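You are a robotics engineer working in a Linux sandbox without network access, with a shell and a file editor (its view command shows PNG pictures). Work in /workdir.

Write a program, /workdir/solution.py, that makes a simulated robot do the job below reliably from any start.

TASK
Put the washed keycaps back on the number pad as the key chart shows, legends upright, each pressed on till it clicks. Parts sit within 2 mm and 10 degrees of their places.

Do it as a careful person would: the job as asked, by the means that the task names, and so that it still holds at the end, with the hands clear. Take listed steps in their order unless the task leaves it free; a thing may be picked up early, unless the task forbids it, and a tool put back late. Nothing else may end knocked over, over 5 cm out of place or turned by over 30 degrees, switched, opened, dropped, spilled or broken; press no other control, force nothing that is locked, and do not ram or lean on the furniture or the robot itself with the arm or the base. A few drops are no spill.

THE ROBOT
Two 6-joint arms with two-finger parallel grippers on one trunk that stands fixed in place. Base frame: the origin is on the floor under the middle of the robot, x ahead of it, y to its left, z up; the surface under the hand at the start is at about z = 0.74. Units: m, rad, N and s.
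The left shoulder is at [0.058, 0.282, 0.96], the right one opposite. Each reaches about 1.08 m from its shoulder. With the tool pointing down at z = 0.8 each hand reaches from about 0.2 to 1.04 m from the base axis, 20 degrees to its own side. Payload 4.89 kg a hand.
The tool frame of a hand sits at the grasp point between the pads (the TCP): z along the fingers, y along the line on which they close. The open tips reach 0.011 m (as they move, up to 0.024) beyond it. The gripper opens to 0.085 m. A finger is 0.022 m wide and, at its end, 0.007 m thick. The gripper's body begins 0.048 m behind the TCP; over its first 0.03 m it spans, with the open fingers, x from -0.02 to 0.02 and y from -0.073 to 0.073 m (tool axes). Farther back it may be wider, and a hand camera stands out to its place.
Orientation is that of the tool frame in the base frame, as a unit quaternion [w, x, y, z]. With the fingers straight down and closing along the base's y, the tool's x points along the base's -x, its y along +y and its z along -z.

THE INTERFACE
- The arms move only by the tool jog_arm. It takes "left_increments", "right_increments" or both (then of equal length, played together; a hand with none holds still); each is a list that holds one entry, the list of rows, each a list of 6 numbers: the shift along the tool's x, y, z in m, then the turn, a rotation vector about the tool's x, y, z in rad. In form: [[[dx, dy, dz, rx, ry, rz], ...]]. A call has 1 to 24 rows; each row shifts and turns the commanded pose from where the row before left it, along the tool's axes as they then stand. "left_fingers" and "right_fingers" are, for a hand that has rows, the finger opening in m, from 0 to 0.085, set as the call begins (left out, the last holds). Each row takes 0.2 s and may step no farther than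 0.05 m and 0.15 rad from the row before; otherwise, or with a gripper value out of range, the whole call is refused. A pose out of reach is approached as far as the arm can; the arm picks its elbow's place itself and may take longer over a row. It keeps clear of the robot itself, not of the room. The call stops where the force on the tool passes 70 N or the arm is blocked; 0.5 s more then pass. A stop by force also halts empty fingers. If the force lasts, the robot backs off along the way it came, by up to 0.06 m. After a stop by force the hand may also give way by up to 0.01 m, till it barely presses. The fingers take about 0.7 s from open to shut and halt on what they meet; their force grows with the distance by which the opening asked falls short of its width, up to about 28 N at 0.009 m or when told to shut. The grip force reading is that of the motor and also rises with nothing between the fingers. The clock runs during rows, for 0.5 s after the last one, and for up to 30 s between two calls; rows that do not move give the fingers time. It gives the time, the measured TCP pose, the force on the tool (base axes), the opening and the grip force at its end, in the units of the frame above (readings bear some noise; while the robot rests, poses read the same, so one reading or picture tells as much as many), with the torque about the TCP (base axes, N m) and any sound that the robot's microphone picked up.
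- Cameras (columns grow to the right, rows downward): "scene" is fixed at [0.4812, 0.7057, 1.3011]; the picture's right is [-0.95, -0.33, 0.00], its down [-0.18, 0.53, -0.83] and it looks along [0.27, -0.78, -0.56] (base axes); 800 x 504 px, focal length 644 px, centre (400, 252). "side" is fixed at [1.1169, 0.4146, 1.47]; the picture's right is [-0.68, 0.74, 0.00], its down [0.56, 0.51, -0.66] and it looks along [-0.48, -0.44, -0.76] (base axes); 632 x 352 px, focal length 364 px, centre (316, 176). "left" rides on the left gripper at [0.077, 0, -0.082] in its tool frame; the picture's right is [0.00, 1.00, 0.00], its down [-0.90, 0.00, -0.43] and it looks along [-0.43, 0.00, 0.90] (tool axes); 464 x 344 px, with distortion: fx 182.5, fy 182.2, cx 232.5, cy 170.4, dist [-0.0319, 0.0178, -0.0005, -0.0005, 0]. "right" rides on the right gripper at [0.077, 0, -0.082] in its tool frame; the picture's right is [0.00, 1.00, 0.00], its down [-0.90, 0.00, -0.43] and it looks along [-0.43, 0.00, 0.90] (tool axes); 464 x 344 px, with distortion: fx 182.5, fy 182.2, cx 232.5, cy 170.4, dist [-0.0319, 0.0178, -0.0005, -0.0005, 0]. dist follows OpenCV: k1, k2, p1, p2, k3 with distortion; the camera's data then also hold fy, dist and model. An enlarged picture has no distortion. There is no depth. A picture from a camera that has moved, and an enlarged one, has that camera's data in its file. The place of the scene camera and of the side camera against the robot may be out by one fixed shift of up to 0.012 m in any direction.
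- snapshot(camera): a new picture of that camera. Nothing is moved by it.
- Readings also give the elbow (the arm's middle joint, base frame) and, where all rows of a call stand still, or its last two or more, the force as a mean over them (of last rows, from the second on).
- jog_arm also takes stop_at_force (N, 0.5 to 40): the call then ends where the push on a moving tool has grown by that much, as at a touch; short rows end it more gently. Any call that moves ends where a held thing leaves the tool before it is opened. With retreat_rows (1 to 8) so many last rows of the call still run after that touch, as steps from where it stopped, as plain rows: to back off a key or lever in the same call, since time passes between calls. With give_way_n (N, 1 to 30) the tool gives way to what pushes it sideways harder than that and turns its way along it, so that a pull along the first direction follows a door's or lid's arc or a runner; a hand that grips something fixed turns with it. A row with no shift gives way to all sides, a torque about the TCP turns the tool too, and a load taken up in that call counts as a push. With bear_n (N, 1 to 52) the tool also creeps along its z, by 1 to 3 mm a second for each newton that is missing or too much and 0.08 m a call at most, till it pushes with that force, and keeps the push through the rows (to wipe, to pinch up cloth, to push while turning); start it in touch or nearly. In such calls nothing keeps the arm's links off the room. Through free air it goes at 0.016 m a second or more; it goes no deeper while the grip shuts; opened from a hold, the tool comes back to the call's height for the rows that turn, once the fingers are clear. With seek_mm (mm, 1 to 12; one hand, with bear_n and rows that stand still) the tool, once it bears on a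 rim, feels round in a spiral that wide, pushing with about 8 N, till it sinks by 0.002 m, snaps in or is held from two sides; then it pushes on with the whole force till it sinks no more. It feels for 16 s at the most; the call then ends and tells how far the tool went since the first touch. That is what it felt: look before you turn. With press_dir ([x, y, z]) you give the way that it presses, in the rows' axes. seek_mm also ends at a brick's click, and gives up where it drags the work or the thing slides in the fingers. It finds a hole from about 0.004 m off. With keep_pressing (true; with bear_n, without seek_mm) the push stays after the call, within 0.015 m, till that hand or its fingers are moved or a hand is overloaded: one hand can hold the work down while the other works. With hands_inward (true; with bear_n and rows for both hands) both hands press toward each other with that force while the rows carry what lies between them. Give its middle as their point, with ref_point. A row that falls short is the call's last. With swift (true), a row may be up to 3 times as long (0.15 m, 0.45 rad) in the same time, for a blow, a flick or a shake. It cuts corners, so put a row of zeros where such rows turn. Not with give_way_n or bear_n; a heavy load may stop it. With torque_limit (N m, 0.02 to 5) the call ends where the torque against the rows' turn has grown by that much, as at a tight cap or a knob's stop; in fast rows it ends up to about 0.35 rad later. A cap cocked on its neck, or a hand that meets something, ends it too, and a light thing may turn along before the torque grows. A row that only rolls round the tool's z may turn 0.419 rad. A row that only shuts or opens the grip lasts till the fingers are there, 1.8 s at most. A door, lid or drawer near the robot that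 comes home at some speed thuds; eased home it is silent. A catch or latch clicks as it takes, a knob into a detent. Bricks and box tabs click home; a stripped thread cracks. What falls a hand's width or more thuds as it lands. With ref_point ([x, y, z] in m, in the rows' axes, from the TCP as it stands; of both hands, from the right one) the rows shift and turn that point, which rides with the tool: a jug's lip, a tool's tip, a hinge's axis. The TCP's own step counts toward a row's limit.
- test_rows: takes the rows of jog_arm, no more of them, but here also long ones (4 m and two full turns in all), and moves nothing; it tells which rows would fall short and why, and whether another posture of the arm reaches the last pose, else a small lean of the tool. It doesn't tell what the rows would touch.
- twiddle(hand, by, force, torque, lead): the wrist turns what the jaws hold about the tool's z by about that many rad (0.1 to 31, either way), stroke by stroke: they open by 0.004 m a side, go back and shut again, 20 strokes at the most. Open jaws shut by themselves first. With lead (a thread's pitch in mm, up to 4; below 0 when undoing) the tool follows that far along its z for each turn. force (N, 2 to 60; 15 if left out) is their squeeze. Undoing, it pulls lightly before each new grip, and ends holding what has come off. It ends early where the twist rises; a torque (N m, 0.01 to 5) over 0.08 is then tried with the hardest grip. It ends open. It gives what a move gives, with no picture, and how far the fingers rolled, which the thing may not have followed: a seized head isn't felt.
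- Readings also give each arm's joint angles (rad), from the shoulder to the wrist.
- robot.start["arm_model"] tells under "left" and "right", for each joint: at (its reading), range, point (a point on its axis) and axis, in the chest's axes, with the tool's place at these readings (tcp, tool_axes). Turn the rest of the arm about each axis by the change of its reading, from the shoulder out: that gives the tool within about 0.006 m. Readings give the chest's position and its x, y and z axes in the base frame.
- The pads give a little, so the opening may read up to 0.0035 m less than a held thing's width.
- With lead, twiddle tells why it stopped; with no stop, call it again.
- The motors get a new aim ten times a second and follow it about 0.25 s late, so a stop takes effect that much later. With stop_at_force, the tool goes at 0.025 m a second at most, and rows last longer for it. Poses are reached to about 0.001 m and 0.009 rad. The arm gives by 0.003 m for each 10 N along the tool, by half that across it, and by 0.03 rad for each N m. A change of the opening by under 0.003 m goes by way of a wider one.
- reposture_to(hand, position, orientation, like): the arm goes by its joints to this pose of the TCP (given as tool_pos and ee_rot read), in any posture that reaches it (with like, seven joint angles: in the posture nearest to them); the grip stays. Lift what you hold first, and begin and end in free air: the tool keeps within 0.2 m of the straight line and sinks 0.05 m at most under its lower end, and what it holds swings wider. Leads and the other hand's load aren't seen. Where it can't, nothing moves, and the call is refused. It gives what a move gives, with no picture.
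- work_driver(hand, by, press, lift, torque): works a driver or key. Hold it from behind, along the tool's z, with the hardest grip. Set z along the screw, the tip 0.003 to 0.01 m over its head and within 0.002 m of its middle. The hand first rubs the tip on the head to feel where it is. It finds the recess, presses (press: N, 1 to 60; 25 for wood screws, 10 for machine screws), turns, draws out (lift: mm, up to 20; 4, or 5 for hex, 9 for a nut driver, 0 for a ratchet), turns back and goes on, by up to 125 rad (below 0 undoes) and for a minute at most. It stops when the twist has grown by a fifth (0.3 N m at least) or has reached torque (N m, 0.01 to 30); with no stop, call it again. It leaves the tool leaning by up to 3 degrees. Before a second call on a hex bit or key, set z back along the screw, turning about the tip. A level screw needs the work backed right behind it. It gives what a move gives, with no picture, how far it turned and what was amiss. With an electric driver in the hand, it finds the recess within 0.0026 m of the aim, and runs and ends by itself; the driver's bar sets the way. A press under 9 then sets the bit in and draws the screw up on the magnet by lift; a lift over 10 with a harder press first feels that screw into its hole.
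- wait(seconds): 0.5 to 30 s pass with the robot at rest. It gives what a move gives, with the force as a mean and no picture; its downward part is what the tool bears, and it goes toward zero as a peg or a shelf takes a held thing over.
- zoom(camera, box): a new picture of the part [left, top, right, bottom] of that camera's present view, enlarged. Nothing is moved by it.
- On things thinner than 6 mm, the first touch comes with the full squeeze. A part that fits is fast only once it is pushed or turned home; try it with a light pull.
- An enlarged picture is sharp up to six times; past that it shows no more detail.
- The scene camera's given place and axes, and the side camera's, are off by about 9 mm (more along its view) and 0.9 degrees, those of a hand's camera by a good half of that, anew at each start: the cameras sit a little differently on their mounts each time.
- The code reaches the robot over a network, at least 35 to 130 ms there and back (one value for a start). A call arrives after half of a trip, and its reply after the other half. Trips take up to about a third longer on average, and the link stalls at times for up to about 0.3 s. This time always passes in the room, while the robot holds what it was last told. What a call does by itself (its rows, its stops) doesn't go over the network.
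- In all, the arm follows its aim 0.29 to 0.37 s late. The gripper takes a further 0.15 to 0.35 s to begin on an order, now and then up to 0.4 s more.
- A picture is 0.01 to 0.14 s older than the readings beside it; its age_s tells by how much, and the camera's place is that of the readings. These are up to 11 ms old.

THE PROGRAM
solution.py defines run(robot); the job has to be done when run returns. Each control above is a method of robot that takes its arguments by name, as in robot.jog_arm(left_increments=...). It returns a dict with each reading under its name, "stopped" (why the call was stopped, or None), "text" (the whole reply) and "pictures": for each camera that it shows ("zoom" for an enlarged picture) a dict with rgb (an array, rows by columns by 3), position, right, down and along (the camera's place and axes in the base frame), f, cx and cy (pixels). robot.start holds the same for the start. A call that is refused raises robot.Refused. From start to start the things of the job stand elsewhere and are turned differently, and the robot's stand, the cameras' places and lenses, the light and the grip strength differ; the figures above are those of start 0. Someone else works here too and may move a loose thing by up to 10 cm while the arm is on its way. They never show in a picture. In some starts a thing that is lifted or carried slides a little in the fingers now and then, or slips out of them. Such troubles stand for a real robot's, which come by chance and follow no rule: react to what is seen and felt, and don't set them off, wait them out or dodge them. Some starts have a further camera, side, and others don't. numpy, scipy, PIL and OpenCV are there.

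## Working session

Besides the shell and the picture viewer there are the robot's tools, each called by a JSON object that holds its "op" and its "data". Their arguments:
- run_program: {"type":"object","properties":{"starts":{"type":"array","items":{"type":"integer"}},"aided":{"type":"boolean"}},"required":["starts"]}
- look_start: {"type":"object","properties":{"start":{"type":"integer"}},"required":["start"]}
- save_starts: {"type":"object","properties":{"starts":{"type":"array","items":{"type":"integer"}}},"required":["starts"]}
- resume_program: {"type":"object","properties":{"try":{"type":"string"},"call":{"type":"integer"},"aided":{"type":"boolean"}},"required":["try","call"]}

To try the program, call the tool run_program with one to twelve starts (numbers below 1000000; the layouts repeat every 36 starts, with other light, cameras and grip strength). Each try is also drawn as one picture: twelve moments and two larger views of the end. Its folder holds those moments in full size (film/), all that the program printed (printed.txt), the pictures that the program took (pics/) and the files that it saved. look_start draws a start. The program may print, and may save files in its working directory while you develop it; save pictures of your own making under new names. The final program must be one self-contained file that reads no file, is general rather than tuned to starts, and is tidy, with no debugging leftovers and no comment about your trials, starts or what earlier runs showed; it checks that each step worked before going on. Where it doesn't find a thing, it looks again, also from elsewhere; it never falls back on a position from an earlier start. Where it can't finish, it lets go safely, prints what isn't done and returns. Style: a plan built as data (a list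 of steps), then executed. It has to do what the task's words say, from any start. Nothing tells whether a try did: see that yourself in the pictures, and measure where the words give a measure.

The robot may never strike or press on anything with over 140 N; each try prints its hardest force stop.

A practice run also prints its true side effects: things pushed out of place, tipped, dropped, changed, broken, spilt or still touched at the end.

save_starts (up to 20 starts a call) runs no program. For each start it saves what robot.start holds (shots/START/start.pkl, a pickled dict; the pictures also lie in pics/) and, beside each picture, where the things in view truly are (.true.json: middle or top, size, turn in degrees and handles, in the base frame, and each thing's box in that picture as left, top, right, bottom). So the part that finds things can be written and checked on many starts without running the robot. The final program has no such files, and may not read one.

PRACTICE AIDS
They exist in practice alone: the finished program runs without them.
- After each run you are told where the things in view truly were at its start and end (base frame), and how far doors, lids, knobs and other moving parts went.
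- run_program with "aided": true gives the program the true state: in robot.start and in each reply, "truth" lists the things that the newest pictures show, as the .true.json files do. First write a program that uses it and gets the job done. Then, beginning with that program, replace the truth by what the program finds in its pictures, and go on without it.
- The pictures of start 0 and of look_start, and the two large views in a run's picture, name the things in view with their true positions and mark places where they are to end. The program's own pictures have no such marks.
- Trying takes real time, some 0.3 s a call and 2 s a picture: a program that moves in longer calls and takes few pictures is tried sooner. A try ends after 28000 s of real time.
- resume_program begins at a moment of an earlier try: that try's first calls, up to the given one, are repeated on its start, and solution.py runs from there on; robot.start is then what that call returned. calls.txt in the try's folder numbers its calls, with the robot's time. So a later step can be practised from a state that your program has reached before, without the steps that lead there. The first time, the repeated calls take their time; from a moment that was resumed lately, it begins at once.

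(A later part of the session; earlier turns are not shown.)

{"op": "run_program", "data": {"starts": [69,55,50,39,40,44,49,65,68,42,38,57]}}

```text
start 69: the program ran to its end; ended at 732 s after 399 calls; force stops 0; side effects: none; picture: runs/031_start69/film.png
truly, at the start (base frame, m): num lock keycap middle [0.776, -0.15, 0.746], turned -69.0 degrees; divide keycap middle [0.897, 0.135, 0.746], turned -109.0 degrees; times keycap middle [0.825, -0.048, 0.746], turned 52.0 degrees; minus keycap middle [0.806, 0.142, 0.746], turned -42.0 degrees; one keycap middle [0.659, -0.026, 0.746], turned 53.0 degrees; two keycap middle [0.843, -0.168, 0.746], turned -85.0 degrees; three keycap middle [1.027, 0.238, 0.746], turned 170.0 degrees; four keycap middle [0.696, 0.219, 0.746], turned 19.0 degrees; five keycap middle [0.708, -0.003, 0.746], turned -78.0 degrees; six keycap middle [0.67, 0.267, 0.746], turned 15.0 degrees; seven keycap middle [0.863, 0.178, 0.746], turned -32.0 degrees; eight keycap middle [0.646, -0.121, 0.746], turned -56.0 degrees; nine keycap middle [0.811, 0.247, 0.746], turned -119.0 degrees; plus keycap middle [0.701, 0.156, 0.746], turned -124.0 degrees; enter keycap middle [0.717, 0.073, 0.746], turned -157.0 degrees; zero keycap middle [0.718, -0.247, 0.746], turned 9.0 degrees
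truly, at the end (base frame, m): num lock keycap middle [0.858, 0.069, 0.771], turned -91.0 degrees; divide keycap middle [0.858, 0.05, 0.771], turned -90.0 degrees; times keycap middle [0.858, 0.03, 0.771], turned -91.0 degrees; minus keycap middle [0.858, 0.011, 0.771], turned -90.0 degrees; one keycap middle [0.801, 0.069, 0.771], turned -90.0 degrees; two keycap middle [0.801, 0.05, 0.771], turned -90.0 degrees; three keycap middle [0.801, 0.03, 0.771], turned -90.0 degrees; four keycap middle [0.82, 0.069, 0.771], turned -91.0 degrees; five keycap middle [0.82, 0.05, 0.771], turned -90.0 degrees; six keycap middle [0.82, 0.03, 0.771], turned -90.0 degrees; seven keycap middle [0.839, 0.069, 0.771], turned -90.0 degrees; eight keycap middle [0.839, 0.05, 0.771], turned -91.0 degrees; nine keycap middle [0.839, 0.03, 0.771], turned -90.0 degrees; plus keycap middle [0.83, 0.011, 0.771], turned -90.0 degrees; enter keycap middle [0.792, 0.011, 0.771], turned -89.0 degrees; zero keycap middle [0.782, 0.059, 0.771], turned -90.0 degrees
All keycaps are clicked on.

start 55: the program ran to its end; ended at 840 s after 441 calls; force stops 0; side effects: none; picture: runs/031_start55/film.png
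truly, at the start (base frame, m): num lock keycap middle [0.72, 0.046, 0.746], turned -115.0 degrees; divide keycap middle [0.939, 0.228, 0.746], turned -22.0 degrees; times keycap middle [0.755, -0.146, 0.746], turned -172.0 degrees; minus keycap middle [0.819, 0.141, 0.746], turned -45.0 degrees; one keycap middle [0.906, 0.03, 0.746], turned -135.0 degrees; two keycap middle [0.843, 0.235, 0.746], turned 123.0 degrees; three keycap middle [0.786, -0.104, 0.746], turned 122.0 degrees; four keycap middle [0.731, 0.152, 0.746], turned -118.0 degrees; five keycap middle [0.672, 0.161, 0.746], turned 113.0 degrees; six keycap middle [0.73, -0.06, 0.746], turned -23.0 degrees; seven keycap middle [0.846, -0.046, 0.746], turned 143.0 degrees; eight keycap middle [0.922, 0.125, 0.746], turned 120.0 degrees; nine keycap middle [0.686, -0.11, 0.746], turned 104.0 degrees; plus keycap middle [0.837, -0.132, 0.746], turned 19.0 degrees; enter keycap middle [0.771, 0.198, 0.746], turned -125.0 degrees; zero keycap middle [0.952, -0.12, 0.746], turned -95.0 degrees
truly, at the end (base frame, m): num lock keycap middle [0.859, 0.069, 0.771], turned -90.0 degrees; divide keycap middle [0.859, 0.05, 0.771], turned -91.0 degrees; times keycap middle [0.859, 0.03, 0.771], turned -90.0 degrees; minus keycap middle [0.859, 0.011, 0.771], turned -92.0 degrees; one keycap middle [0.801, 0.069, 0.771], turned -91.0 degrees; two keycap middle [0.801, 0.05, 0.771], turned -91.0 degrees; three keycap middle [0.801, 0.03, 0.771], turned -88.0 degrees; four keycap middle [0.821, 0.069, 0.771], turned -90.0 degrees; five keycap middle [0.821, 0.05, 0.771], turned -90.0 degrees; six keycap middle [0.821, 0.03, 0.771], turned -90.0 degrees; seven keycap middle [0.84, 0.069, 0.771], turned -90.0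 degrees; eight keycap middle [0.84, 0.05, 0.771], turned -90.0 degrees; nine keycap middle [0.84, 0.03, 0.771], turned -90.0 degrees; plus keycap middle [0.83, 0.011, 0.771], turned -90.0 degrees; enter keycap middle [0.792, 0.011, 0.771], turned -90.0 degrees; zero keycap middle [0.782, 0.059, 0.771], turned -90.0 degrees
take / did not work: the fingers did not get the cap
All keycaps are clicked on.

start 50: the program ran to its end; ended at 877 s after 468 calls; force stops 0; side effects: none; picture: runs/031_start50/film.png
truly, at the start (base frame, m): num lock keycap middle [0.914, -0.095, 0.746], turned -60.0 degrees; divide keycap middle [0.632, 0.066, 0.746], turned 152.0 degrees; times keycap middle [0.839, -0.22, 0.746], turned 79.0 degrees; minus keycap middle [0.798, 0.202, 0.746], turned 131.0 degrees; one keycap middle [0.632, 0.209, 0.746], turned 79.0 degrees; two keycap middle [0.724, -0.07, 0.746], turned 124.0 degrees; three keycap middle [0.87, 0.204, 0.746], turned -171.0 degrees; four keycap middle [0.631, 0.141, 0.746], turned 80.0 degrees; five keycap middle [0.788, 0.151, 0.746], turned -4.0 degrees; six keycap middle [0.673, 0.091, 0.746], turned -107.0 degrees; seven keycap middle [0.814, -0.085, 0.746], turned -42.0 degrees; eight keycap middle [0.913, 0.02, 0.746], turned 125.0 degrees; nine keycap middle [0.772, -0.035, 0.746], turned 164.0 degrees; plus keycap middle [0.652, -0.079, 0.746], turned 166.0 degrees; enter keycap middle [0.736, 0.132, 0.746], turned -161.0 degrees; zero keycap middle [0.886, -0.145, 0.746], turned 161.0 degrees
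truly, at the end (base frame, m): num lock keycap middle [0.859, 0.068, 0.771], turned -90.0 degrees; divide keycap middle [0.859, 0.049, 0.771], turned -90.0 degrees; times keycap middle [0.859, 0.03, 0.771], turned -90.0 degrees; minus keycap middle [0.859, 0.011, 0.771], turned -91.0 degrees; one keycap middle [0.801, 0.068, 0.771], turned -90.0 degrees; two keycap middle [0.801, 0.049, 0.771], turned -91.0 degrees; three keycap middle [0.801, 0.03, 0.771], turned -91.0 degrees; four keycap middle [0.82, 0.068, 0.771], turned -93.0 degrees; five keycap middle [0.82, 0.049, 0.771], turned -89.0 degrees; six keycap middle [0.821, 0.03, 0.771], turned -90.0 degrees; seven keycap middle [0.84, 0.068, 0.771], turned -90.0 degrees; eight keycap middle [0.84, 0.049, 0.771], turned -91.0 degrees; nine keycap middle [0.84, 0.03, 0.771], turned -90.0 degrees; plus keycap middle [0.83, 0.011, 0.771], turned -91.0 degrees; enter keycap middle [0.792, 0.011, 0.771], turned -90.0 degrees; zero keycap middle [0.782, 0.059, 0.771], turned -90.0 degrees
put_on_stem 9 did not work: stopped in row 10 (left hand): the held thing left the tool; the commanded pose is now the measured one
put_on_stem 2 did not work: stopped in row 18 (left hand): the held thing left the tool; the commanded pose is now the measured one
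All keycaps are clicked on.

start 39: the program ran to its end; ended at 957 s after 504 calls; force stops 0; side effects: none; picture: runs/031_start39/film.png
truly, at the start (base frame, m): num lock keycap middle [0.533, 0.372, 0.746], turned -109.0 degrees; divide keycap middle [0.559, 0.579, 0.746], turned -156.0 degrees; times keycap middle [0.59, 0.401, 0.746], turned 95.0 degrees; minus keycap middle [0.661, 0.42, 0.746], turned 166.0 degrees; one keycap middle [0.552, 0.424, 0.746], turned 158.0 degrees; two keycap middle [0.684, 0.488, 0.746], turned 24.0 degrees; three keycap middle [0.456, 0.47, 0.746], turned -44.0 degrees; four keycap middle [0.682, 0.316, 0.746], turned 18.0 degrees; five keycap middle [0.786, 0.382, 0.746], turned -4.0 degrees; six keycap middle [0.417, 0.619, 0.746], turned 10.0 degrees; seven keycap middle [0.666, 0.629, 0.746], turned -110.0 degrees; eight keycap middle [0.627, 0.371, 0.746], turned 41.0 degrees; nine keycap middle [0.691, 0.363, 0.746], turned 171.0 degrees; plus keycap middle [0.73, 0.454, 0.746], turned 106.0 degrees; enter keycap middle [0.421, 0.499, 0.746], turned 110.0 degrees; zero keycap middle [0.49, 0.539, 0.746], turned 175.0 degrees
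truly, at the end (base frame, m): num lock keycap middle [0.629, 0.584, 0.771], turned -45.0 degrees; divide keycap middle [0.643, 0.571, 0.771], turned -45.0 degrees; times keycap middle [0.656, 0.557, 0.771], turned -45.0 degrees; minus keycap middle [0.67, 0.544, 0.771], turned -45.0 degrees; one keycap middle [0.589, 0.544, 0.771], turned -46.0 degrees; two keycap middle [0.602, 0.531, 0.771], turned -45.0 degrees; three keycap middle [0.616, 0.517, 0.771], turned -44.0 degrees; four keycap middle [0.602, 0.558, 0.771], turned -43.0 degrees; five keycap middle [0.616, 0.544, 0.771], turned -45.0 degrees; six keycap middle [0.629, 0.531, 0.771], turned -44.0 degrees; seven keycap middle [0.616, 0.571, 0.771], turned -44.0 degrees; eight keycap middle [0.629, 0.558, 0.771], turned -45.0 degrees; nine keycap middle [0.643, 0.544, 0.771], turned -45.0 degrees; plus keycap middle [0.65, 0.524, 0.771], turned -47.0 degrees; enter keycap middle [0.623, 0.497, 0.771], turned -45.0 degrees; zero keycap middle [0.582, 0.524, 0.771], turned -45.0 degrees
put_on_stem x did not work: stopped in row 22 (left hand): the held thing left the tool; the commanded pose is now the measured one
put_on_stem 1 did not work: stopped in row 12 (left hand): the held thing left the tool; the commanded pose is now the measured one
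put_on_stem 3 did not work: stopped in row 10 (left hand): the held thing left the tool; the commanded pose is now the measured one
put_on_stem 3 did not work: stopped in row 7 (left hand): the held thing left the tool; the commanded pose is now the measured one
put_on_stem 3 did not work: stopped in row 5 (left hand): the held thing left the tool; the commanded pose is now the measured one
All keycaps are clicked on.

start 40: the program ran to its end; ended at 799 s after 439 calls; force stops 0; side effects: none; picture: runs/031_start40/film.png
truly, at the start (base frame, m): num lock keycap middle [0.766, -0.033, 0.746], turned 164.0 degrees; divide keycap middle [0.689, 0.304, 0.746], turned 128.0 degrees; times keycap middle [0.89, 0.002, 0.746], turned -162.0 degrees; minus keycap middle [0.843, 0.012, 0.746], turned 140.0 degrees; one keycap middle [0.822, 0.305, 0.746], turned 17.0 degrees; two keycap middle [0.748, 0.082, 0.746], turned -160.0 degrees; three keycap middle [0.672, 0.171, 0.746], turned -103.0 degrees; four keycap middle [0.795, 0.19, 0.746], turned 12.0 degrees; five keycap middle [0.984, 0.054, 0.746], turned -58.0 degrees; six keycap middle [0.831, -0.058, 0.746], turned 163.0 degrees; seven keycap middle [0.927, 0.195, 0.746], turned 175.0 degrees; eight keycap middle [0.837, 0.191, 0.746], turned -12.0 degrees; nine keycap middle [0.845, -0.186, 0.746], turned 30.0 degrees; plus keycap middle [0.883, 0.213, 0.746], turned 157.0 degrees; enter keycap middle [0.962, 0.313, 0.746], turned -10.0 degrees; zero keycap middle [0.721, 0.193, 0.746], turned -13.0 degrees
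truly, at the end (base frame, m): num lock keycap middle [0.908, 0.118, 0.771], turned -90.0 degrees; divide keycap middle [0.908, 0.099, 0.771], turned -90.0 degrees; times keycap middle [0.908, 0.08, 0.771], turned -88.0 degrees; minus keycap middle [0.908, 0.061, 0.771], turned -90.0 degrees; one keycap middle [0.851, 0.118, 0.771], turned -90.0 degrees; two keycap middle [0.851, 0.099, 0.771], turned -91.0 degrees; three keycap middle [0.851, 0.08, 0.771], turned -90.0 degrees; four keycap middle [0.87, 0.118, 0.771], turned -91.0 degrees; five keycap middle [0.87, 0.099, 0.771], turned -90.0 degrees; six keycap middle [0.87, 0.08, 0.771], turned -90.0 degrees; seven keycap middle [0.889, 0.118, 0.771], turned -91.0 degrees; eight keycap middle [0.889, 0.099, 0.771], turned -93.0 degrees; nine keycap middle [0.889, 0.08, 0.771], turned -90.0 degrees; plus keycap middle [0.88, 0.061, 0.771], turned -90.0 degrees; enter keycap middle [0.842, 0.061, 0.771], turned -90.0 degrees; zero keycap middle [0.832, 0.109, 0.771], turned -90.0 degrees
take - did not work: the fingers did not get the cap
All keycaps are clicked on.

start 44: the program ran to its end; ended at 835 s after 453 calls; force stops 0; side effects: none; picture: runs/031_start44/film.png
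truly, at the start (base frame, m): num lock keycap middle [0.713, 0.041, 0.746], turned 153.0 degrees; divide keycap middle [0.674, 0.076, 0.746], turned -108.0 degrees; times keycap middle [0.967, -0.133, 0.746], turned 143.0 degrees; minus keycap middle [0.755, 0.218, 0.746], turned 42.0 degrees; one keycap middle [0.681, 0.266, 0.746], turned -5.0 degrees; two keycap middle [0.853, -0.006, 0.746], turned 159.0 degrees; three keycap middle [0.922, 0.34, 0.746], turned 60.0 degrees; four keycap middle [0.647, 0.138, 0.746], turned -68.0 degrees; five keycap middle [0.748, 0.173, 0.746], turned 62.0 degrees; six keycap middle [0.821, 0.212, 0.746], turned 84.0 degrees; seven keycap middle [0.829, -0.122, 0.746], turned 46.0 degrees; eight keycap middle [0.881, -0.127, 0.746], turned 153.0 degrees; nine keycap middle [0.633, -0.056, 0.746], turned 16.0 degrees; plus keycap middle [0.757, -0.009, 0.746], turned -26.0 degrees; enter keycap middle [0.699, 0.158, 0.746], turned 83.0 degrees; zero keycap middle [0.641, -0.104, 0.746], turned 157.0 degrees
truly, at the end (base frame, m): num lock keycap middle [0.858, 0.119, 0.771], turned -90.0 degrees; divide keycap middle [0.858, 0.099, 0.771], turned -90.0 degrees; times keycap middle [0.858, 0.08, 0.771], turned -90.0 degrees; minus keycap middle [0.858, 0.061, 0.771], turned -89.0 degrees; one keycap middle [0.801, 0.119, 0.771], turned -88.0 degrees; two keycap middle [0.801, 0.1, 0.771], turned -90.0 degrees; three keycap middle [0.801, 0.08, 0.771], turned -90.0 degrees; four keycap middle [0.82, 0.119, 0.771], turned -91.0 degrees; five keycap middle [0.82, 0.1, 0.771], turned -91.0 degrees; six keycap middle [0.82, 0.08, 0.771], turned -90.0 degrees; seven keycap middle [0.839, 0.119, 0.771], turned -90.0 degrees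; eight keycap middle [0.839, 0.099, 0.771], turned -90.0 degrees; nine keycap middle [0.839, 0.08, 0.771], turned -89.0 degrees; plus keycap middle [0.83, 0.061, 0.771], turned -91.0 degrees; enter keycap middle [0.792, 0.061, 0.771], turned -89.0 degrees; zero keycap middle [0.782, 0.109, 0.771], turned -90.0 degrees
put_on_stem x did not work: stopped in row 8 (left hand): the held thing left the tool; the commanded pose is now the measured one
put_on_stem 6 did not work: stopped in row 7 (left hand): the held thing left the tool; the commanded pose is now the measured one
put_on_stem 3 did not work: stopped in row 11 (left hand): the held thing left the tool; the commanded pose is now the measured one
All keycaps are clicked on.

start 49: the program ran to its end; ended at 892 s after 449 calls; force stops 0; side effects: none; picture: runs/031_start49/film.png
truly, at the start (base frame, m): num lock keycap middle [0.874, -0.139, 0.746], turned -6.0 degrees; divide keycap middle [0.917, -0.078, 0.746], turned -69.0 degrees; times keycap middle [1.044, -0.135, 0.746], turned -5.0 degrees; minus keycap middle [0.969, -0.048, 0.746], turned -2.0 degrees; one keycap middle [0.741, -0.057, 0.746], turned -48.0 degrees; two keycap middle [0.691, 0.199, 0.746], turned -37.0 degrees; three keycap middle [0.802, 0.175, 0.746], turned 179.0 degrees; four keycap middle [0.763, 0.302, 0.746], turned 172.0 degrees; five keycap middle [0.76, 0.228, 0.746], turned -171.0 degrees; six keycap middle [0.953, 0.17, 0.746], turned 97.0 degrees; seven keycap middle [0.708, -0.125, 0.746], turned 57.0 degrees; eight keycap middle [0.873, 0.172, 0.746], turned -118.0 degrees; nine keycap middle [0.83, -0.094, 0.746], turned -12.0 degrees; plus keycap middle [1.004, 0.079, 0.746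], turned -59.0 degrees; enter keycap middle [0.823, -0.027, 0.746], turned 169.0 degrees; zero keycap middle [0.715, 0.238, 0.746], turned 10.0 degrees
truly, at the end (base frame, m): num lock keycap middle [0.908, 0.118, 0.771], turned -90.0 degrees; divide keycap middle [0.908, 0.099, 0.771], turned -90.0 degrees; times keycap middle [0.908, 0.08, 0.771], turned -90.0 degrees; minus keycap middle [0.908, 0.061, 0.771], turned -90.0 degrees; one keycap middle [0.851, 0.119, 0.771], turned -90.0 degrees; two keycap middle [0.851, 0.099, 0.771], turned -91.0 degrees; three keycap middle [0.851, 0.08, 0.771], turned -90.0 degrees; four keycap middle [0.87, 0.118, 0.771], turned -90.0 degrees; five keycap middle [0.87, 0.099, 0.771], turned -90.0 degrees; six keycap middle [0.87, 0.08, 0.771], turned -90.0 degrees; seven keycap middle [0.889, 0.118, 0.771], turned -90.0 degrees; eight keycap middle [0.889, 0.099, 0.771], turned -90.0 degrees; nine keycap middle [0.889, 0.08, 0.771], turned -90.0 degrees; plus keycap middle [0.88, 0.061, 0.771], turned -90.0 degrees; enter keycap middle [0.842, 0.061, 0.771], turned -90.0 degrees; zero keycap middle [0.832, 0.109, 0.771], turned -90.0 degrees
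make_ready / did not work: the fingers did not get the cap
All keycaps are clicked on.

start 65: the program ran to its end; ended at 1031 s after 525 calls; force stops 0; side effects: none; picture: runs/031_start65/film.png
truly, at the start (base frame, m): num lock keycap middle [0.95, 0.096, 0.746], turned -1.0 degrees; divide keycap middle [0.82, 0.184, 0.746], turned -136.0 degrees; times keycap middle [0.917, -0.15, 0.746], turned 40.0 degrees; minus keycap middle [0.739, -0.001, 0.746], turned 133.0 degrees; one keycap middle [0.712, 0.106, 0.746], turned -178.0 degrees; two keycap middle [0.814, 0.252, 0.746], turned 170.0 degrees; three keycap middle [0.786, -0.006, 0.746], turned 50.0 degrees; four keycap middle [0.751, 0.211, 0.746], turned -175.0 degrees; five keycap middle [0.907, -0.071, 0.746], turned -126.0 degrees; six keycap middle [0.85, -0.038, 0.746], turned -110.0 degrees; seven keycap middle [0.7, 0.046, 0.746], turned 23.0 degrees; eight keycap middle [0.915, -0.03, 0.746], turned -151.0 degrees; nine keycap middle [0.986, 0.106, 0.746], turned -90.0 degrees; plus keycap middle [1.034, 0.276, 0.746], turned -167.0 degrees; enter keycap middle [0.731, 0.26, 0.746], turned 98.0 degrees; zero keycap middle [0.782, 0.092, 0.746], turned -21.0 degrees
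truly, at the end (base frame, m): num lock keycap middle [0.908, 0.119, 0.771], turned -90.0 degrees; divide keycap middle [0.908, 0.099, 0.771], turned -90.0 degrees; times keycap middle [0.908, 0.08, 0.771], turned -90.0 degrees; minus keycap middle [0.908, 0.061, 0.771], turned -90.0 degrees; one keycap middle [0.851, 0.119, 0.771], turned -91.0 degrees; two keycap middle [0.851, 0.1, 0.771], turned -92.0 degrees; three keycap middle [0.851, 0.08, 0.771], turned -91.0 degrees; four keycap middle [0.87, 0.119, 0.771], turned -89.0 degrees; five keycap middle [0.87, 0.1, 0.771], turned -90.0 degrees; six keycap middle [0.87, 0.08, 0.771], turned -90.0 degrees; seven keycap middle [0.889, 0.119, 0.771], turned -91.0 degrees; eight keycap middle [0.889, 0.099, 0.771], turned -92.0 degrees; nine keycap middle [0.889, 0.08, 0.771], turned -91.0 degrees; plus keycap middle [1.034, 0.276, 0.746], turned -167.0 degrees; enter keycap middle [0.842, 0.061, 0.771], turned -89.0 degrees; zero keycap middle [0.832, 0.109, 0.771], turned -91.0 degrees
make_ready + did not work: the fingers did not get the cap
make_ready + did not work: the fingers did not get the cap
make_ready + did not work: the fingers did not get the cap
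move_aside + did not work: the fingers did not get the cap
make_ready + did not work: the fingers did not get the cap
make_ready + did not work: the fingers did not get the cap
make_ready + did not work: the fingers did not get the cap
move_aside + did not work: the fingers did not get the cap
make_ready + did not work: the fingers did not get the cap
make_ready + did not work: the fingers did not get the cap
Not done, these caps are not clicked on: +

start 68: the program ran to its end; ended at 817 s after 444 calls; force stops 0; side effects: none; picture: runs/031_start68/film.png
truly, at the start (base frame, m): num lock keycap middle [0.926, -0.113, 0.746], turned -137.0 degrees; divide keycap middle [0.824, 0.175, 0.746], turned 16.0 degrees; times keycap middle [0.757, -0.051, 0.746], turned 54.0 degrees; minus keycap middle [0.789, -0.109, 0.746], turned 9.0 degrees; one keycap middle [0.924, 0.269, 0.746], turned 165.0 degrees; two keycap middle [0.94, -0.032, 0.746], turned 138.0 degrees; three keycap middle [0.72, 0.151, 0.746], turned -17.0 degrees; four keycap middle [0.677, 0.126, 0.746], turned 118.0 degrees; five keycap middle [0.774, 0.007, 0.746], turned -132.0 degrees; six keycap middle [0.68, 0.058, 0.746], turned 2.0 degrees; seven keycap middle [0.714, -0.05, 0.746], turned -142.0 degrees; eight keycap middle [0.783, 0.308, 0.746], turned 134.0 degrees; nine keycap middle [1.004, 0.151, 0.746], turned 106.0 degrees; plus keycap middle [0.741, 0.252, 0.746], turned -103.0 degrees; enter keycap middle [1.004, 0.215, 0.746], turned 23.0 degrees; zero keycap middle [0.89, 0.182, 0.746], turned 152.0 degrees
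truly, at the end (base frame, m): num lock keycap middle [0.908, 0.119, 0.771], turned -90.0 degrees; divide keycap middle [0.908, 0.099, 0.771], turned -90.0 degrees; times keycap middle [0.908, 0.08, 0.771], turned -89.0 degrees; minus keycap middle [0.908, 0.061, 0.771], turned -95.0 degrees; one keycap middle [0.851, 0.119, 0.771], turned -90.0 degrees; two keycap middle [0.851, 0.099, 0.771], turned -90.0 degrees; three keycap middle [0.851, 0.08, 0.771], turned -90.0 degrees; four keycap middle [0.87, 0.119, 0.771], turned -91.0 degrees; five keycap middle [0.87, 0.099, 0.771], turned -91.0 degrees; six keycap middle [0.87, 0.08, 0.771], turned -90.0 degrees; seven keycap middle [0.889, 0.119, 0.771], turned -90.0 degrees; eight keycap middle [0.889, 0.099, 0.771], turned -90.0 degrees; nine keycap middle [0.889, 0.08, 0.771], turned -90.0 degrees; plus keycap middle [0.88, 0.061, 0.771], turned -90.0 degrees; enter keycap middle [0.842, 0.061, 0.771], turned -90.0 degrees; zero keycap middle [0.832, 0.109, 0.771], turned -90.0 degrees
All keycaps are clicked on.

start 42: the program ran to its end; ended at 769 s after 428 calls; force stops 0; side effects: none; picture: runs/031_start42/film.png
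truly, at the start (base frame, m): num lock keycap middle [0.853, 0.18, 0.746], turned -54.0 degrees; divide keycap middle [0.921, 0.113, 0.746], turned 153.0 degrees; times keycap middle [0.643, -0.134, 0.746], turned -30.0 degrees; minus keycap middle [0.641, 0.087, 0.746], turned -75.0 degrees; one keycap middle [0.713, -0.005, 0.746], turned -153.0 degrees; two keycap middle [0.759, -0.096, 0.746], turned 163.0 degrees; three keycap middle [0.738, 0.048, 0.746], turned 149.0 degrees; four keycap middle [0.703, 0.239, 0.746], turned -113.0 degrees; five keycap middle [0.861, -0.096, 0.746], turned 103.0 degrees; six keycap middle [0.67, 0.007, 0.746], turned 134.0 degrees; seven keycap middle [0.712, -0.216, 0.746], turned -91.0 degrees; eight keycap middle [0.718, -0.066, 0.746], turned 161.0 degrees; nine keycap middle [0.768, 0.123, 0.746], turned -89.0 degrees; plus keycap middle [0.813, -0.103, 0.746], turned -135.0 degrees; enter keycap middle [0.652, 0.153, 0.746], turned 157.0 degrees; zero keycap middle [0.913, -0.109, 0.746], turned -147.0 degrees
truly, at the end (base frame, m): num lock keycap middle [0.858, 0.068, 0.771], turned -91.0 degrees; divide keycap middle [0.858, 0.049, 0.771], turned -90.0 degrees; times keycap middle [0.858, 0.03, 0.771], turned -91.0 degrees; minus keycap middle [0.858, 0.011, 0.771], turned -90.0 degrees; one keycap middle [0.801, 0.068, 0.771], turned -89.0 degrees; two keycap middle [0.801, 0.049, 0.771], turned -90.0 degrees; three keycap middle [0.801, 0.03, 0.771], turned -89.0 degrees; four keycap middle [0.82, 0.068, 0.771], turned -90.0 degrees; five keycap middle [0.82, 0.049, 0.771], turned -91.0 degrees; six keycap middle [0.82, 0.03, 0.771], turned -90.0 degrees; seven keycap middle [0.839, 0.068, 0.771], turned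 -91.0 degrees; eight keycap middle [0.839, 0.049, 0.771], turned -90.0 degrees; nine keycap middle [0.839, 0.03, 0.771], turned -91.0 degrees; plus keycap middle [0.83, 0.011, 0.771], turned -89.0 degrees; enter keycap middle [0.792, 0.011, 0.771], turned -88.0 degrees; zero keycap middle [0.782, 0.059, 0.771], turned -87.0 degrees
take 8 did not work: the fingers did not get the cap
put_on_stem 1 did not work: stopped in row 16 (right hand): the held thing left the tool; the commanded pose is now the measured one
All keycaps are clicked on.

start 38: the program ran to its end; ended at 745 s after 416 calls; force stops 0; side effects: none; picture: runs/031_start38/film.png
truly, at the start (base frame, m): num lock keycap middle [0.712, 0.004, 0.746], turned 43.0 degrees; divide keycap middle [0.843, 0.212, 0.746], turned 158.0 degrees; times keycap middle [0.913, 0.016, 0.746], turned 16.0 degrees; minus keycap middle [0.66, -0.036, 0.746], turned -80.0 degrees; one keycap middle [0.669, 0.147, 0.746], turned 42.0 degrees; two keycap middle [0.868, -0.13, 0.746], turned 31.0 degrees; three keycap middle [0.855, 0.271, 0.746], turned -108.0 degrees; four keycap middle [0.715, -0.206, 0.746], turned 171.0 degrees; five keycap middle [0.669, 0.23, 0.746], turned 68.0 degrees; six keycap middle [0.905, 0.176, 0.746], turned 17.0 degrees; seven keycap middle [0.87, -0.063, 0.746], turned -98.0 degrees; eight keycap middle [0.779, -0.094, 0.746], turned 157.0 degrees; nine keycap middle [0.935, -0.055, 0.746], turned -177.0 degrees; plus keycap middle [0.748, 0.119, 0.746], turned 91.0 degrees; enter keycap middle [0.776, 0.202, 0.746], turned -17.0 degrees; zero keycap middle [0.676, -0.111, 0.746], turned 135.0 degrees
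truly, at the end (base frame, m): num lock keycap middle [0.859, 0.068, 0.771], turned -91.0 degrees; divide keycap middle [0.859, 0.049, 0.771], turned -92.0 degrees; times keycap middle [0.859, 0.03, 0.771], turned -90.0 degrees; minus keycap middle [0.859, 0.011, 0.771], turned -90.0 degrees; one keycap middle [0.801, 0.068, 0.771], turned -90.0 degrees; two keycap middle [0.801, 0.049, 0.771], turned -89.0 degrees; three keycap middle [0.801, 0.03, 0.771], turned -90.0 degrees; four keycap middle [0.82, 0.068, 0.771], turned -89.0 degrees; five keycap middle [0.82, 0.049, 0.771], turned -90.0 degrees; six keycap middle [0.82, 0.03, 0.771], turned -90.0 degrees; seven keycap middle [0.84, 0.068, 0.771], turned -90.0 degrees; eight keycap middle [0.84, 0.049, 0.771], turned -91.0 degrees; nine keycap middle [0.84, 0.03, 0.771], turned -90.0 degrees; plus keycap middle [0.83, 0.011, 0.771], turned -89.0 degrees; enter keycap middle [0.792, 0.011, 0.771], turned -89.0 degrees; zero keycap middle [0.782, 0.059, 0.771], turned -89.0 degrees
All keycaps are clicked on.

start 57: the program ran to its end; ended at 854 s after 465 calls; force stops 0; side effects: none; picture: runs/031_start57/film.png
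truly, at the start (base frame, m): num lock keycap middle [0.808, -0.137, 0.746], turned 29.0 degrees; divide keycap middle [0.819, 0.169, 0.746], turned -159.0 degrees; times keycap middle [0.727, 0.107, 0.746], turned 31.0 degrees; minus keycap middle [0.97, 0.16, 0.746], turned 109.0 degrees; one keycap middle [0.725, 0.065, 0.746], turned 38.0 degrees; two keycap middle [0.975, 0.047, 0.746], turned 46.0 degrees; three keycap middle [0.684, 0.242, 0.746], turned -32.0 degrees; four keycap middle [0.762, 0.269, 0.746], turned 155.0 degrees; five keycap middle [0.934, -0.227, 0.746], turned 30.0 degrees; six keycap middle [0.835, 0.212, 0.746], turned -128.0 degrees; seven keycap middle [0.69, -0.215, 0.746], turned 40.0 degrees; eight keycap middle [0.905, 0.171, 0.746], turned -149.0 degrees; nine keycap middle [0.725, 0.001, 0.746], turned -127.0 degrees; plus keycap middle [0.632, 0.115, 0.746], turned -48.0 degrees; enter keycap middle [0.955, -0.014, 0.746], turned -98.0 degrees; zero keycap middle [0.81, -0.054, 0.746], turned -161.0 degrees
truly, at the end (base frame, m): num lock keycap middle [0.859, 0.069, 0.771], turned -91.0 degrees; divide keycap middle [0.859, 0.05, 0.771], turned -89.0 degrees; times keycap middle [0.859, 0.03, 0.771], turned -88.0 degrees; minus keycap middle [0.859, 0.011, 0.771], turned -89.0 degrees; one keycap middle [0.801, 0.069, 0.771], turned -90.0 degrees; two keycap middle [0.801, 0.05, 0.771], turned -89.0 degrees; three keycap middle [0.801, 0.03, 0.771], turned -91.0 degrees; four keycap middle [0.82, 0.069, 0.771], turned -92.0 degrees; five keycap middle [0.82, 0.05, 0.771], turned -91.0 degrees; six keycap middle [0.82, 0.03, 0.771], turned -89.0 degrees; seven keycap middle [0.84, 0.069, 0.771], turned -90.0 degrees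; eight keycap middle [0.84, 0.05, 0.771], turned -90.0 degrees; nine keycap middle [0.84, 0.03, 0.771], turned -90.0 degrees; plus keycap middle [0.83, 0.011, 0.771], turned -91.0 degrees; enter keycap middle [0.792, 0.011, 0.771], turned -90.0 degrees; zero keycap middle [0.782, 0.059, 0.771], turned -90.0 degrees
take Num did not work: the cap is no longer as it was seen
All keycaps are clicked on.
```

```bash
cd /workdir; md5sum solution.py src/main.py; wc -l src/*.py; cat runs/031_start65/printed.txt | tail -30; ls runs/031_start65 | head; ls runs/031_start65/pics | wc -l
```

```text
7deaef731dc792f2fd8bc9f3d7a4f7e4  solution.py
7deaef731dc792f2fd8bc9f3d7a4f7e4  src/main.py
   275 src/bench.py
   219 src/caps.py
   343 src/core.py
    81 src/dbg.py
    40 src/exp1.py
    14 src/exp1b.py
    42 src/exp2.py
    28 src/exp3.py
    18 src/exp4.py
    19 src/exp5.py
    10 src/exp6.py
    22 src/exp7.py
    28 src/exp8.py
     9 src/exp9.py
   449 src/job.py
    73 src/legends.py
  1361 src/main.py
  3031 total
make_ready + did not work: the fingers did not get the cap
make_ready + did not work: the fingers did not get the cap
make_ready + did not work: the fingers did not get the cap
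move_aside + did not work: the fingers did not get the cap
make_ready + did not work: the fingers did not get the cap
make_ready + did not work: the fingers did not get the cap
make_ready + did not work: the fingers did not get the cap
move_aside + did not work: the fingers did not get the cap
make_ready + did not work: the fingers did not get the cap
make_ready + did not work: the fingers did not get the cap
Not done, these caps are not clicked on: +
calls.txt
film
film.png
pics
printed.txt
solution.py
346
```

```bash
cd /workdir; cat src/bench.py
```

```text
# The board, the cradle, the pad's case and its field of stems: half sides and height over the table.
PAD_BLOCKS = [(0.057, 0.067, 0.006), (0.055, 0.033, 0.014), (0.027, 0.065, 0.014), (0.043, 0.053, 0.021),
              (0.036, 0.045, 0.0305)]
SEATED_TOP = 0.037
# A hand travels at least this high over the table, and turns or goes sideways at most this far behind the pad's middle.
CARRY, LANE = 0.066, 0.07
GRIP_DEPTH = 0.0045
LEAST_BITE = 36
FINGER_HALF = 0.011
MAP_HALF, MAP_STEP = 0.6, 0.002
SLIGHT_TILTS = np.arange(-4, 5) * 0.06
ALL_TILTS = np.arange(-7, 8) * 0.128
ALL_DEPTHS = np.arange(0.015, 0.002, -0.0012)


def hand_points(width, opening):
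    """Points on the gripper and its camera as the fingers close on a width, in the frame of the fingertips."""
    jaw = opening / 2
    backs, across, outer = np.transpose([
        (0, FINGER_HALF, jaw + 0.007), (0.005, FINGER_HALF, jaw + 0.014), (0.035, 0.013, jaw + 0.018),
        (0.05, 0.022, jaw + 0.035), (0.09, 0.024, 0.073), (0.1, 0.042, 0.045), (0.13, 0.062, 0.045), (0.3, 0.06, 0.06)])
    points = [[x * np.interp(back, backs, across), sign * y, -back]
              for back in (*backs, 0.012, 0.02, 0.028, 0.07, 0.18, 0.24)
              for y in np.linspace(width / 2, np.interp(back, backs, outer), 3)
              for x in np.linspace(-1, 1, 7 if back < 0.015 else 3) for sign in (-1, 1)]
    camera = [[x, y, z] for x, z in ((0.06, -0.108), (0.094, -0.094), (0.108, -0.124)) for y in (-0.024, 0, 0.024)]
    return np.array(points + camera)


def tool_axes(yaw, tilt):
    """The tool pointing down, turned about the vertical and tilted about the line on which it closes."""
    return turn(Z * yaw) @ DOWN @ turn(Y * tilt)


def bite(cap, pose):
    """The area of a cap's side that a finger covers, in square mm."""
    side = cv2.convexHull(np.float32(pose.inverse().apply(cap.corners())[:, ::2] * 1000))
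    finger = cv2.convexHull(np.float32((SIGNS - [0, 1]) * FINGER_HALF * 1000))
    return cv2.intersectConvexConvex(side, finger)[0]


def longer_than(length, mask):
    """The parts of a mask on the map that are of some length."""
    _, labels, stats, _ = cv2.connectedComponentsWithStats(np.uint8(mask))
    return np.uint8(mask) & (stats[:, 2:4].max(1) * MAP_STEP >= length)[labels]


def distance_from(mask):
    """How far each place on the map is from a mask; below zero inside of it."""
    outside, inside = (cv2.distanceTransform(np.uint8(mask == value), cv2.DIST_L2, 5) for value in (0, 1))
    return (outside - inside) * MAP_STEP


@dataclass
class Grip:
    cost: float
    hand: Hand
    on_cap: Pose
    width: float
    opening: float


class Bench:
    """What is known of the table: the pad, the caps on it and round it, and where it is bare."""

    def __init__(self):
        self.pad = None
        self.loose = []
        self.seated = set()
        self.last_place = {}
        self.grips_tried = []
        self.bare = np.zeros((2 * round(MAP_HALF / MAP_STEP) + 1,) * 2, bool)
        self.foot_room = self.head_room = self.surroundings = None

    @property
    def table(self):
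        return self.pad.p[2] if self.pad else TABLE_Z

    @property
    def missing(self):
        return [name for name in CHART if name not in self.seated and not self.find(name)]

    def seat(self, name):
        return self.pad @ Pose(KEYS[list(CHART).index(name)] + Z * SEATED_TOP, np.eye(3))

    def find(self, name):
        return next((cap for cap in self.loose if cap.name == name), None)

    def tried_on(self, cap):
        """The poses in which a cap was gripped at before, where it now is."""
        return [pose for place, pose in self.grips_tried if norm((place - cap.middle)[:2]) < 0.006]

    def forget(self, unwanted):
        self.loose = [cap for cap in self.loose if not unwanted(cap)]

    def note(self, cap):
        self.forget(lambda old: (cap.name and old.name == cap.name) or norm(old.middle - cap.middle) < 0.01)
        self.loose.append(cap)
        self.last_place[cap.name] = cap.middle
        return cap

    def note_bare(self, view, mask):
        """Adds bare table to the map, and works out how far each place is from what lies or stands on the rest."""
        local = plane_grid(pose_of(np.zeros(6)), MAP_HALF, MAP_HALF, MAP_STEP)
        self.bare |= view.sample(self.pad.apply(local), np.uint8(mask) * 255) > 200
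        other = longer_than(0.01, ~self.bare & (abs(local[..., :2]) > np.add(PAD_BLOCKS[0][:2], 0.02)).any(-1))
        over_table = cv2.erode(np.uint8(self.bare), disc(8)).any(0)
        standing = longer_than(0.1, other & over_table & (local[..., 1] > LANE + 0.04))
        standing = np.maximum.accumulate(standing[::-1])[::-1]
        self.foot_room, self.head_room = distance_from(other | standing), distance_from(standing) - 0.015
        self.surroundings = cv2.dilate(cv2.erode(other, np.ones((25, 25))), np.ones((29, 29)))

    def cells(self, points):
        cells = (self.pad.inverse().apply(points) * [1, -1, 0] + MAP_HALF) / MAP_STEP + 0.5
        cells = np.int32(np.clip(cells, 0, len(self.bare) - 1))
        return cells[..., 1], cells[..., 0]

    def was_bare(self, point):
        return self.foot_room[self.cells(point)] > 0

    def footing(self, points):
        """Where things would stand that reach up to some points; tall things, like the chart, lean back."""
        heights = points[..., 2:] - self.table
        return points - self.pad.R[:, 1] * 0.5 * heights * (heights > 0.06)

    def room(self, points):
        """How far points stay from what lies round the bare table and from what stands behind the pad."""
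        cells = self.cells(self.footing(points))
        return np.where(points[:, 2] < self.table + 0.03, self.foot_room[cells], self.head_room[cells])

    def in_lane(self, pose):
        """A hand's pose drawn straight toward the user, if need be, to where it can turn and go sideways."""
        if self.pad is None:
            return pose
        behind = self.pad.inverse().apply(self.footing(pose.p))[1] - LANE
        return pose.shifted(-self.pad.R[:, 1] * max(behind, 0))

    def raised(self, pose):
        return pose.at_height(max(pose.p[2], self.table + CARRY))

    def pad_blocks(self):
        blocks = [Block(self.pad.shifted(Z * z), np.array([x, y])) for x, y, z in PAD_BLOCKS]
        return blocks + [named_cap(name, self.seat(name)).block() for name in self.seated]

    def blocks(self, but=None):
        return self.pad_blocks() + [cap.block() for cap in self.loose if cap is not but]

    def pad_height(self, point):
        """The height of the pad or its board at a point; None beside them."""
        return max((block.top.p[2] for block in self.pad_blocks()
                    if (abs(block.top.inverse().apply(point)[:2]) < block.half + 0.002).all()), default=None)

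    def hidden(self, view):
        """The pixels of a view that show the pad, the known caps, and what is large or beyond the table."""
        blocks = self.pad_blocks() + [cap.block() for cap in self.loose if cap.name]
        known = cover(view, [block.corners(self.table, 0.001) for block in blocks])
        return known | self.surroundings[self.cells(view.on_level(view.pixels(), self.table))]


class Planner:
    """Chooses how to take one cap and where to set it down."""

    def __init__(self, bench, hands, active, cap):
        self.bench, self.hands, self.active, self.cap = bench, hands, active, cap
        blocks = bench.blocks(but=cap)
        self.middles = np.array([[complex(*block.top.p[:2])] for block in blocks])
        self.spins = np.array([[complex(*block.top.R[:2, 0])] for block in blocks])
        self.half_x, self.half_y, self.tops = np.transpose([[[*block.half, block.top.p[2]] for block in blocks]])

    def beside(self, points):
        """How far each point lies beside each block."""
        local = (points[:, 0] + 1j * points[:, 1] - self.middles) / self.spins
        return np.maximum(abs(local.real) - self.half_x, abs(local.imag) - self.half_y)

    def crowding(self, points):
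        """The cost of bringing a hand's points so near to things; infinite where they might touch."""
        gap = np.maximum(self.beside(points), 4 * (points[:, 2] - self.tops) - 0.003).min()
        room = self.bench.room(points).min()
        if gap < 0.0015 or room < -0.03 or points[:, 2].min() < self.bench.table + 0.0015:
            return np.inf
        return 100 * max(0.006 - gap, 0) + 80 * max(0.007 - room, 0)

    def effort(self, hand, pose):
        """The cost of a pose to an arm; infinite where it cannot come down to it."""
        if not (hand.reaches(pose) and hand.reaches(pose.at_height(self.bench.table + CARRY + 0.015))):
            return np.inf
        tilt = np.pi - lean_of(pose.R)
        return 2 * tilt + 1.5 * tilt ** 2 + 0.1 * (hand is not self.active) + 0.02 * abs(hand.posture(pose)[2])

    def grips(self, tilts, depths):
        """Ways to take the cap by two opposite sides, each as deep as there is room for."""
        cap, block, tried = self.cap, self.cap.block(), self.bench.tried_on(self.cap)
        quarters = np.arange(4) * np.pi / 2
        yaws = heading(block.top.R[:, 0]) + (quarters if abs(cap.pose.R[2, 2]) > 0.5 else quarters[1::2])
        asides, slacks = [0, -0.005, 0.005], [0.012, 0.006]
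        if cap.rough:
            yaws = [*yaws, *heading(self.bench.pad.R[:, 0]) + quarters]
            asides, slacks = asides + [-0.009, 0.009, -0.013, 0.013], slacks + [0.002]
        for yaw, slack in itertools.product(yaws, slacks):
            level = tool_axes(yaw, 0)
            width = np.ptp(cap.corners() @ level[:, 1])
            points = hand_points(width, width + slack)
            for tilt, aside in itertools.product(tilts, asides):
                above = level[:, 0] * aside + Z * 0.7 * FINGER_HALF * abs(np.sin(tilt))
                for depth in depths:
                    pose = Pose(block.top.p + above - Z * depth, tool_axes(yaw, tilt))
                    if not cap.rough and bite(cap, pose) < LEAST_BITE:
                        break
                    cost = self.crowding(pose.apply(points))
                    if cost < np.inf:
                        cost += 60 * abs(aside) + 60 * (0.012 - slack) + 150 * (depths[0] - depth)
                        cost += 20 * width * cap.rough
                        cost += 0.5 * sum(pose.is_near(other, 0.008, 0.5) for other in tried)
                        for hand in self.hands:
                            total = cost + self.effort(hand, pose)
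                            if total < np.inf:
                                yield Grip(total, hand, cap.pose.inverse() @ pose, width, width + slack)
                        break

    def grip_for_stem(self):
        """A shallow grip that takes the cap straight to its stem, if there is a good one."""
        seat = self.bench.seat(self.cap.name)
        grips = [grip for grip in self.grips(SLIGHT_TILTS, [GRIP_DEPTH])
                 if grip.cost < 1.2 and self.effort(grip.hand, seat @ grip.on_cap) < np.inf]
        return min(grips, key=lambda grip: grip.cost, default=None)

    def free_spots(self, count=5):
        """Clear places on the table near the cap and in easy reach of the pad's hand: (cost, point)."""
        points = plane_grid(self.bench.pad @ pose_of([0, -0.08, 0, 0, 0, 0]), 0.35, 0.18, 0.01).reshape(-1, 3)
        space = np.minimum(self.bench.room(points) - 0.01, self.beside(points).min(0))
        shoulder = min((hand.shoulder for hand in self.hands), key=lambda point: norm(point - self.bench.pad.p))
        costs = (3 * norm(points - self.cap.middle) + 100 * np.maximum(0.03 + self.cap.half.max() - space, 0)
                 + np.interp(norm((points - shoulder)[:, :2]), (0.77, 0.85, 1.35), (0, 0.4, 15)))
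        costs[norm(points - self.cap.middle) < 0.04] = np.inf
        for _ in range(count):
            best = costs.argmin()
            yield costs[best], points[best]
            costs[norm(points - points[best]) < 0.06] = np.inf

    def releases(self, hand, tilts):
        """For each tilt that has one, the best pose of a hand to let go in: (cost, pose)."""
        width = 2 * self.cap.half.max()
        points, spots = hand_points(width, width + 0.012), list(self.free_spots())
        for tilt in tilts:
            options = []
            for (cost, spot), yaw in itertools.product(spots, np.arange(12) * np.pi / 6):
                pose = Pose(spot + Z * (0.002 + FINGER_HALF * abs(np.sin(tilt))), tool_axes(yaw, tilt))
                options.append((cost + self.effort(hand, pose) + self.crowding(pose.apply(points)), pose))
            if min(options, key=FIRST)[0] < np.inf:
                yield min(options, key=FIRST)

    def shift(self):
        """A grip and a pose to let go in that bring the cap to a clear place, one face nearer to upright, if any."""
        before = lean_of(self.cap.pose.R)
        wanted = ON_SIDE if before > 2 else 0
        releases = {hand: list(self.releases(hand, ALL_TILTS)) for hand in self.hands}
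        options = []
        for grip in self.grips(ALL_TILTS[3:-3] if self.cap.rough else ALL_TILTS, ALL_DEPTHS):
            for cost, pose in releases[grip.hand]:
                after = lean_of(pose.R @ grip.on_cap.R.T)
                if abs(after - wanted) < 0.57 or abs(after - before) < 0.01:
                    options.append((grip.cost + cost + 6 * abs(after - wanted), grip, pose))
        return min(options, key=FIRST)[1:] if options else None

    def pressing(self):
        """The hand and the pose in which its shut fingers touch the middle of the cap."""
        options = []
        for hand, quarter, tilt in itertools.product(self.hands, range(4), SLIGHT_TILTS * 1.5):
            axes = self.cap.pose.R @ tool_axes(quarter * np.pi / 2, tilt)
            pose = Pose(self.cap.pose.p + axes[:, 0] * FINGER_HALF * np.sign(tilt), axes)
            change = norm(turn_vector(hand.aim.R.T @ axes)) if hand is self.active else 4
            options.append((self.effort(hand, pose) + 0.3 * change, hand, pose))
        return min(options, key=FIRST)[1:]
```

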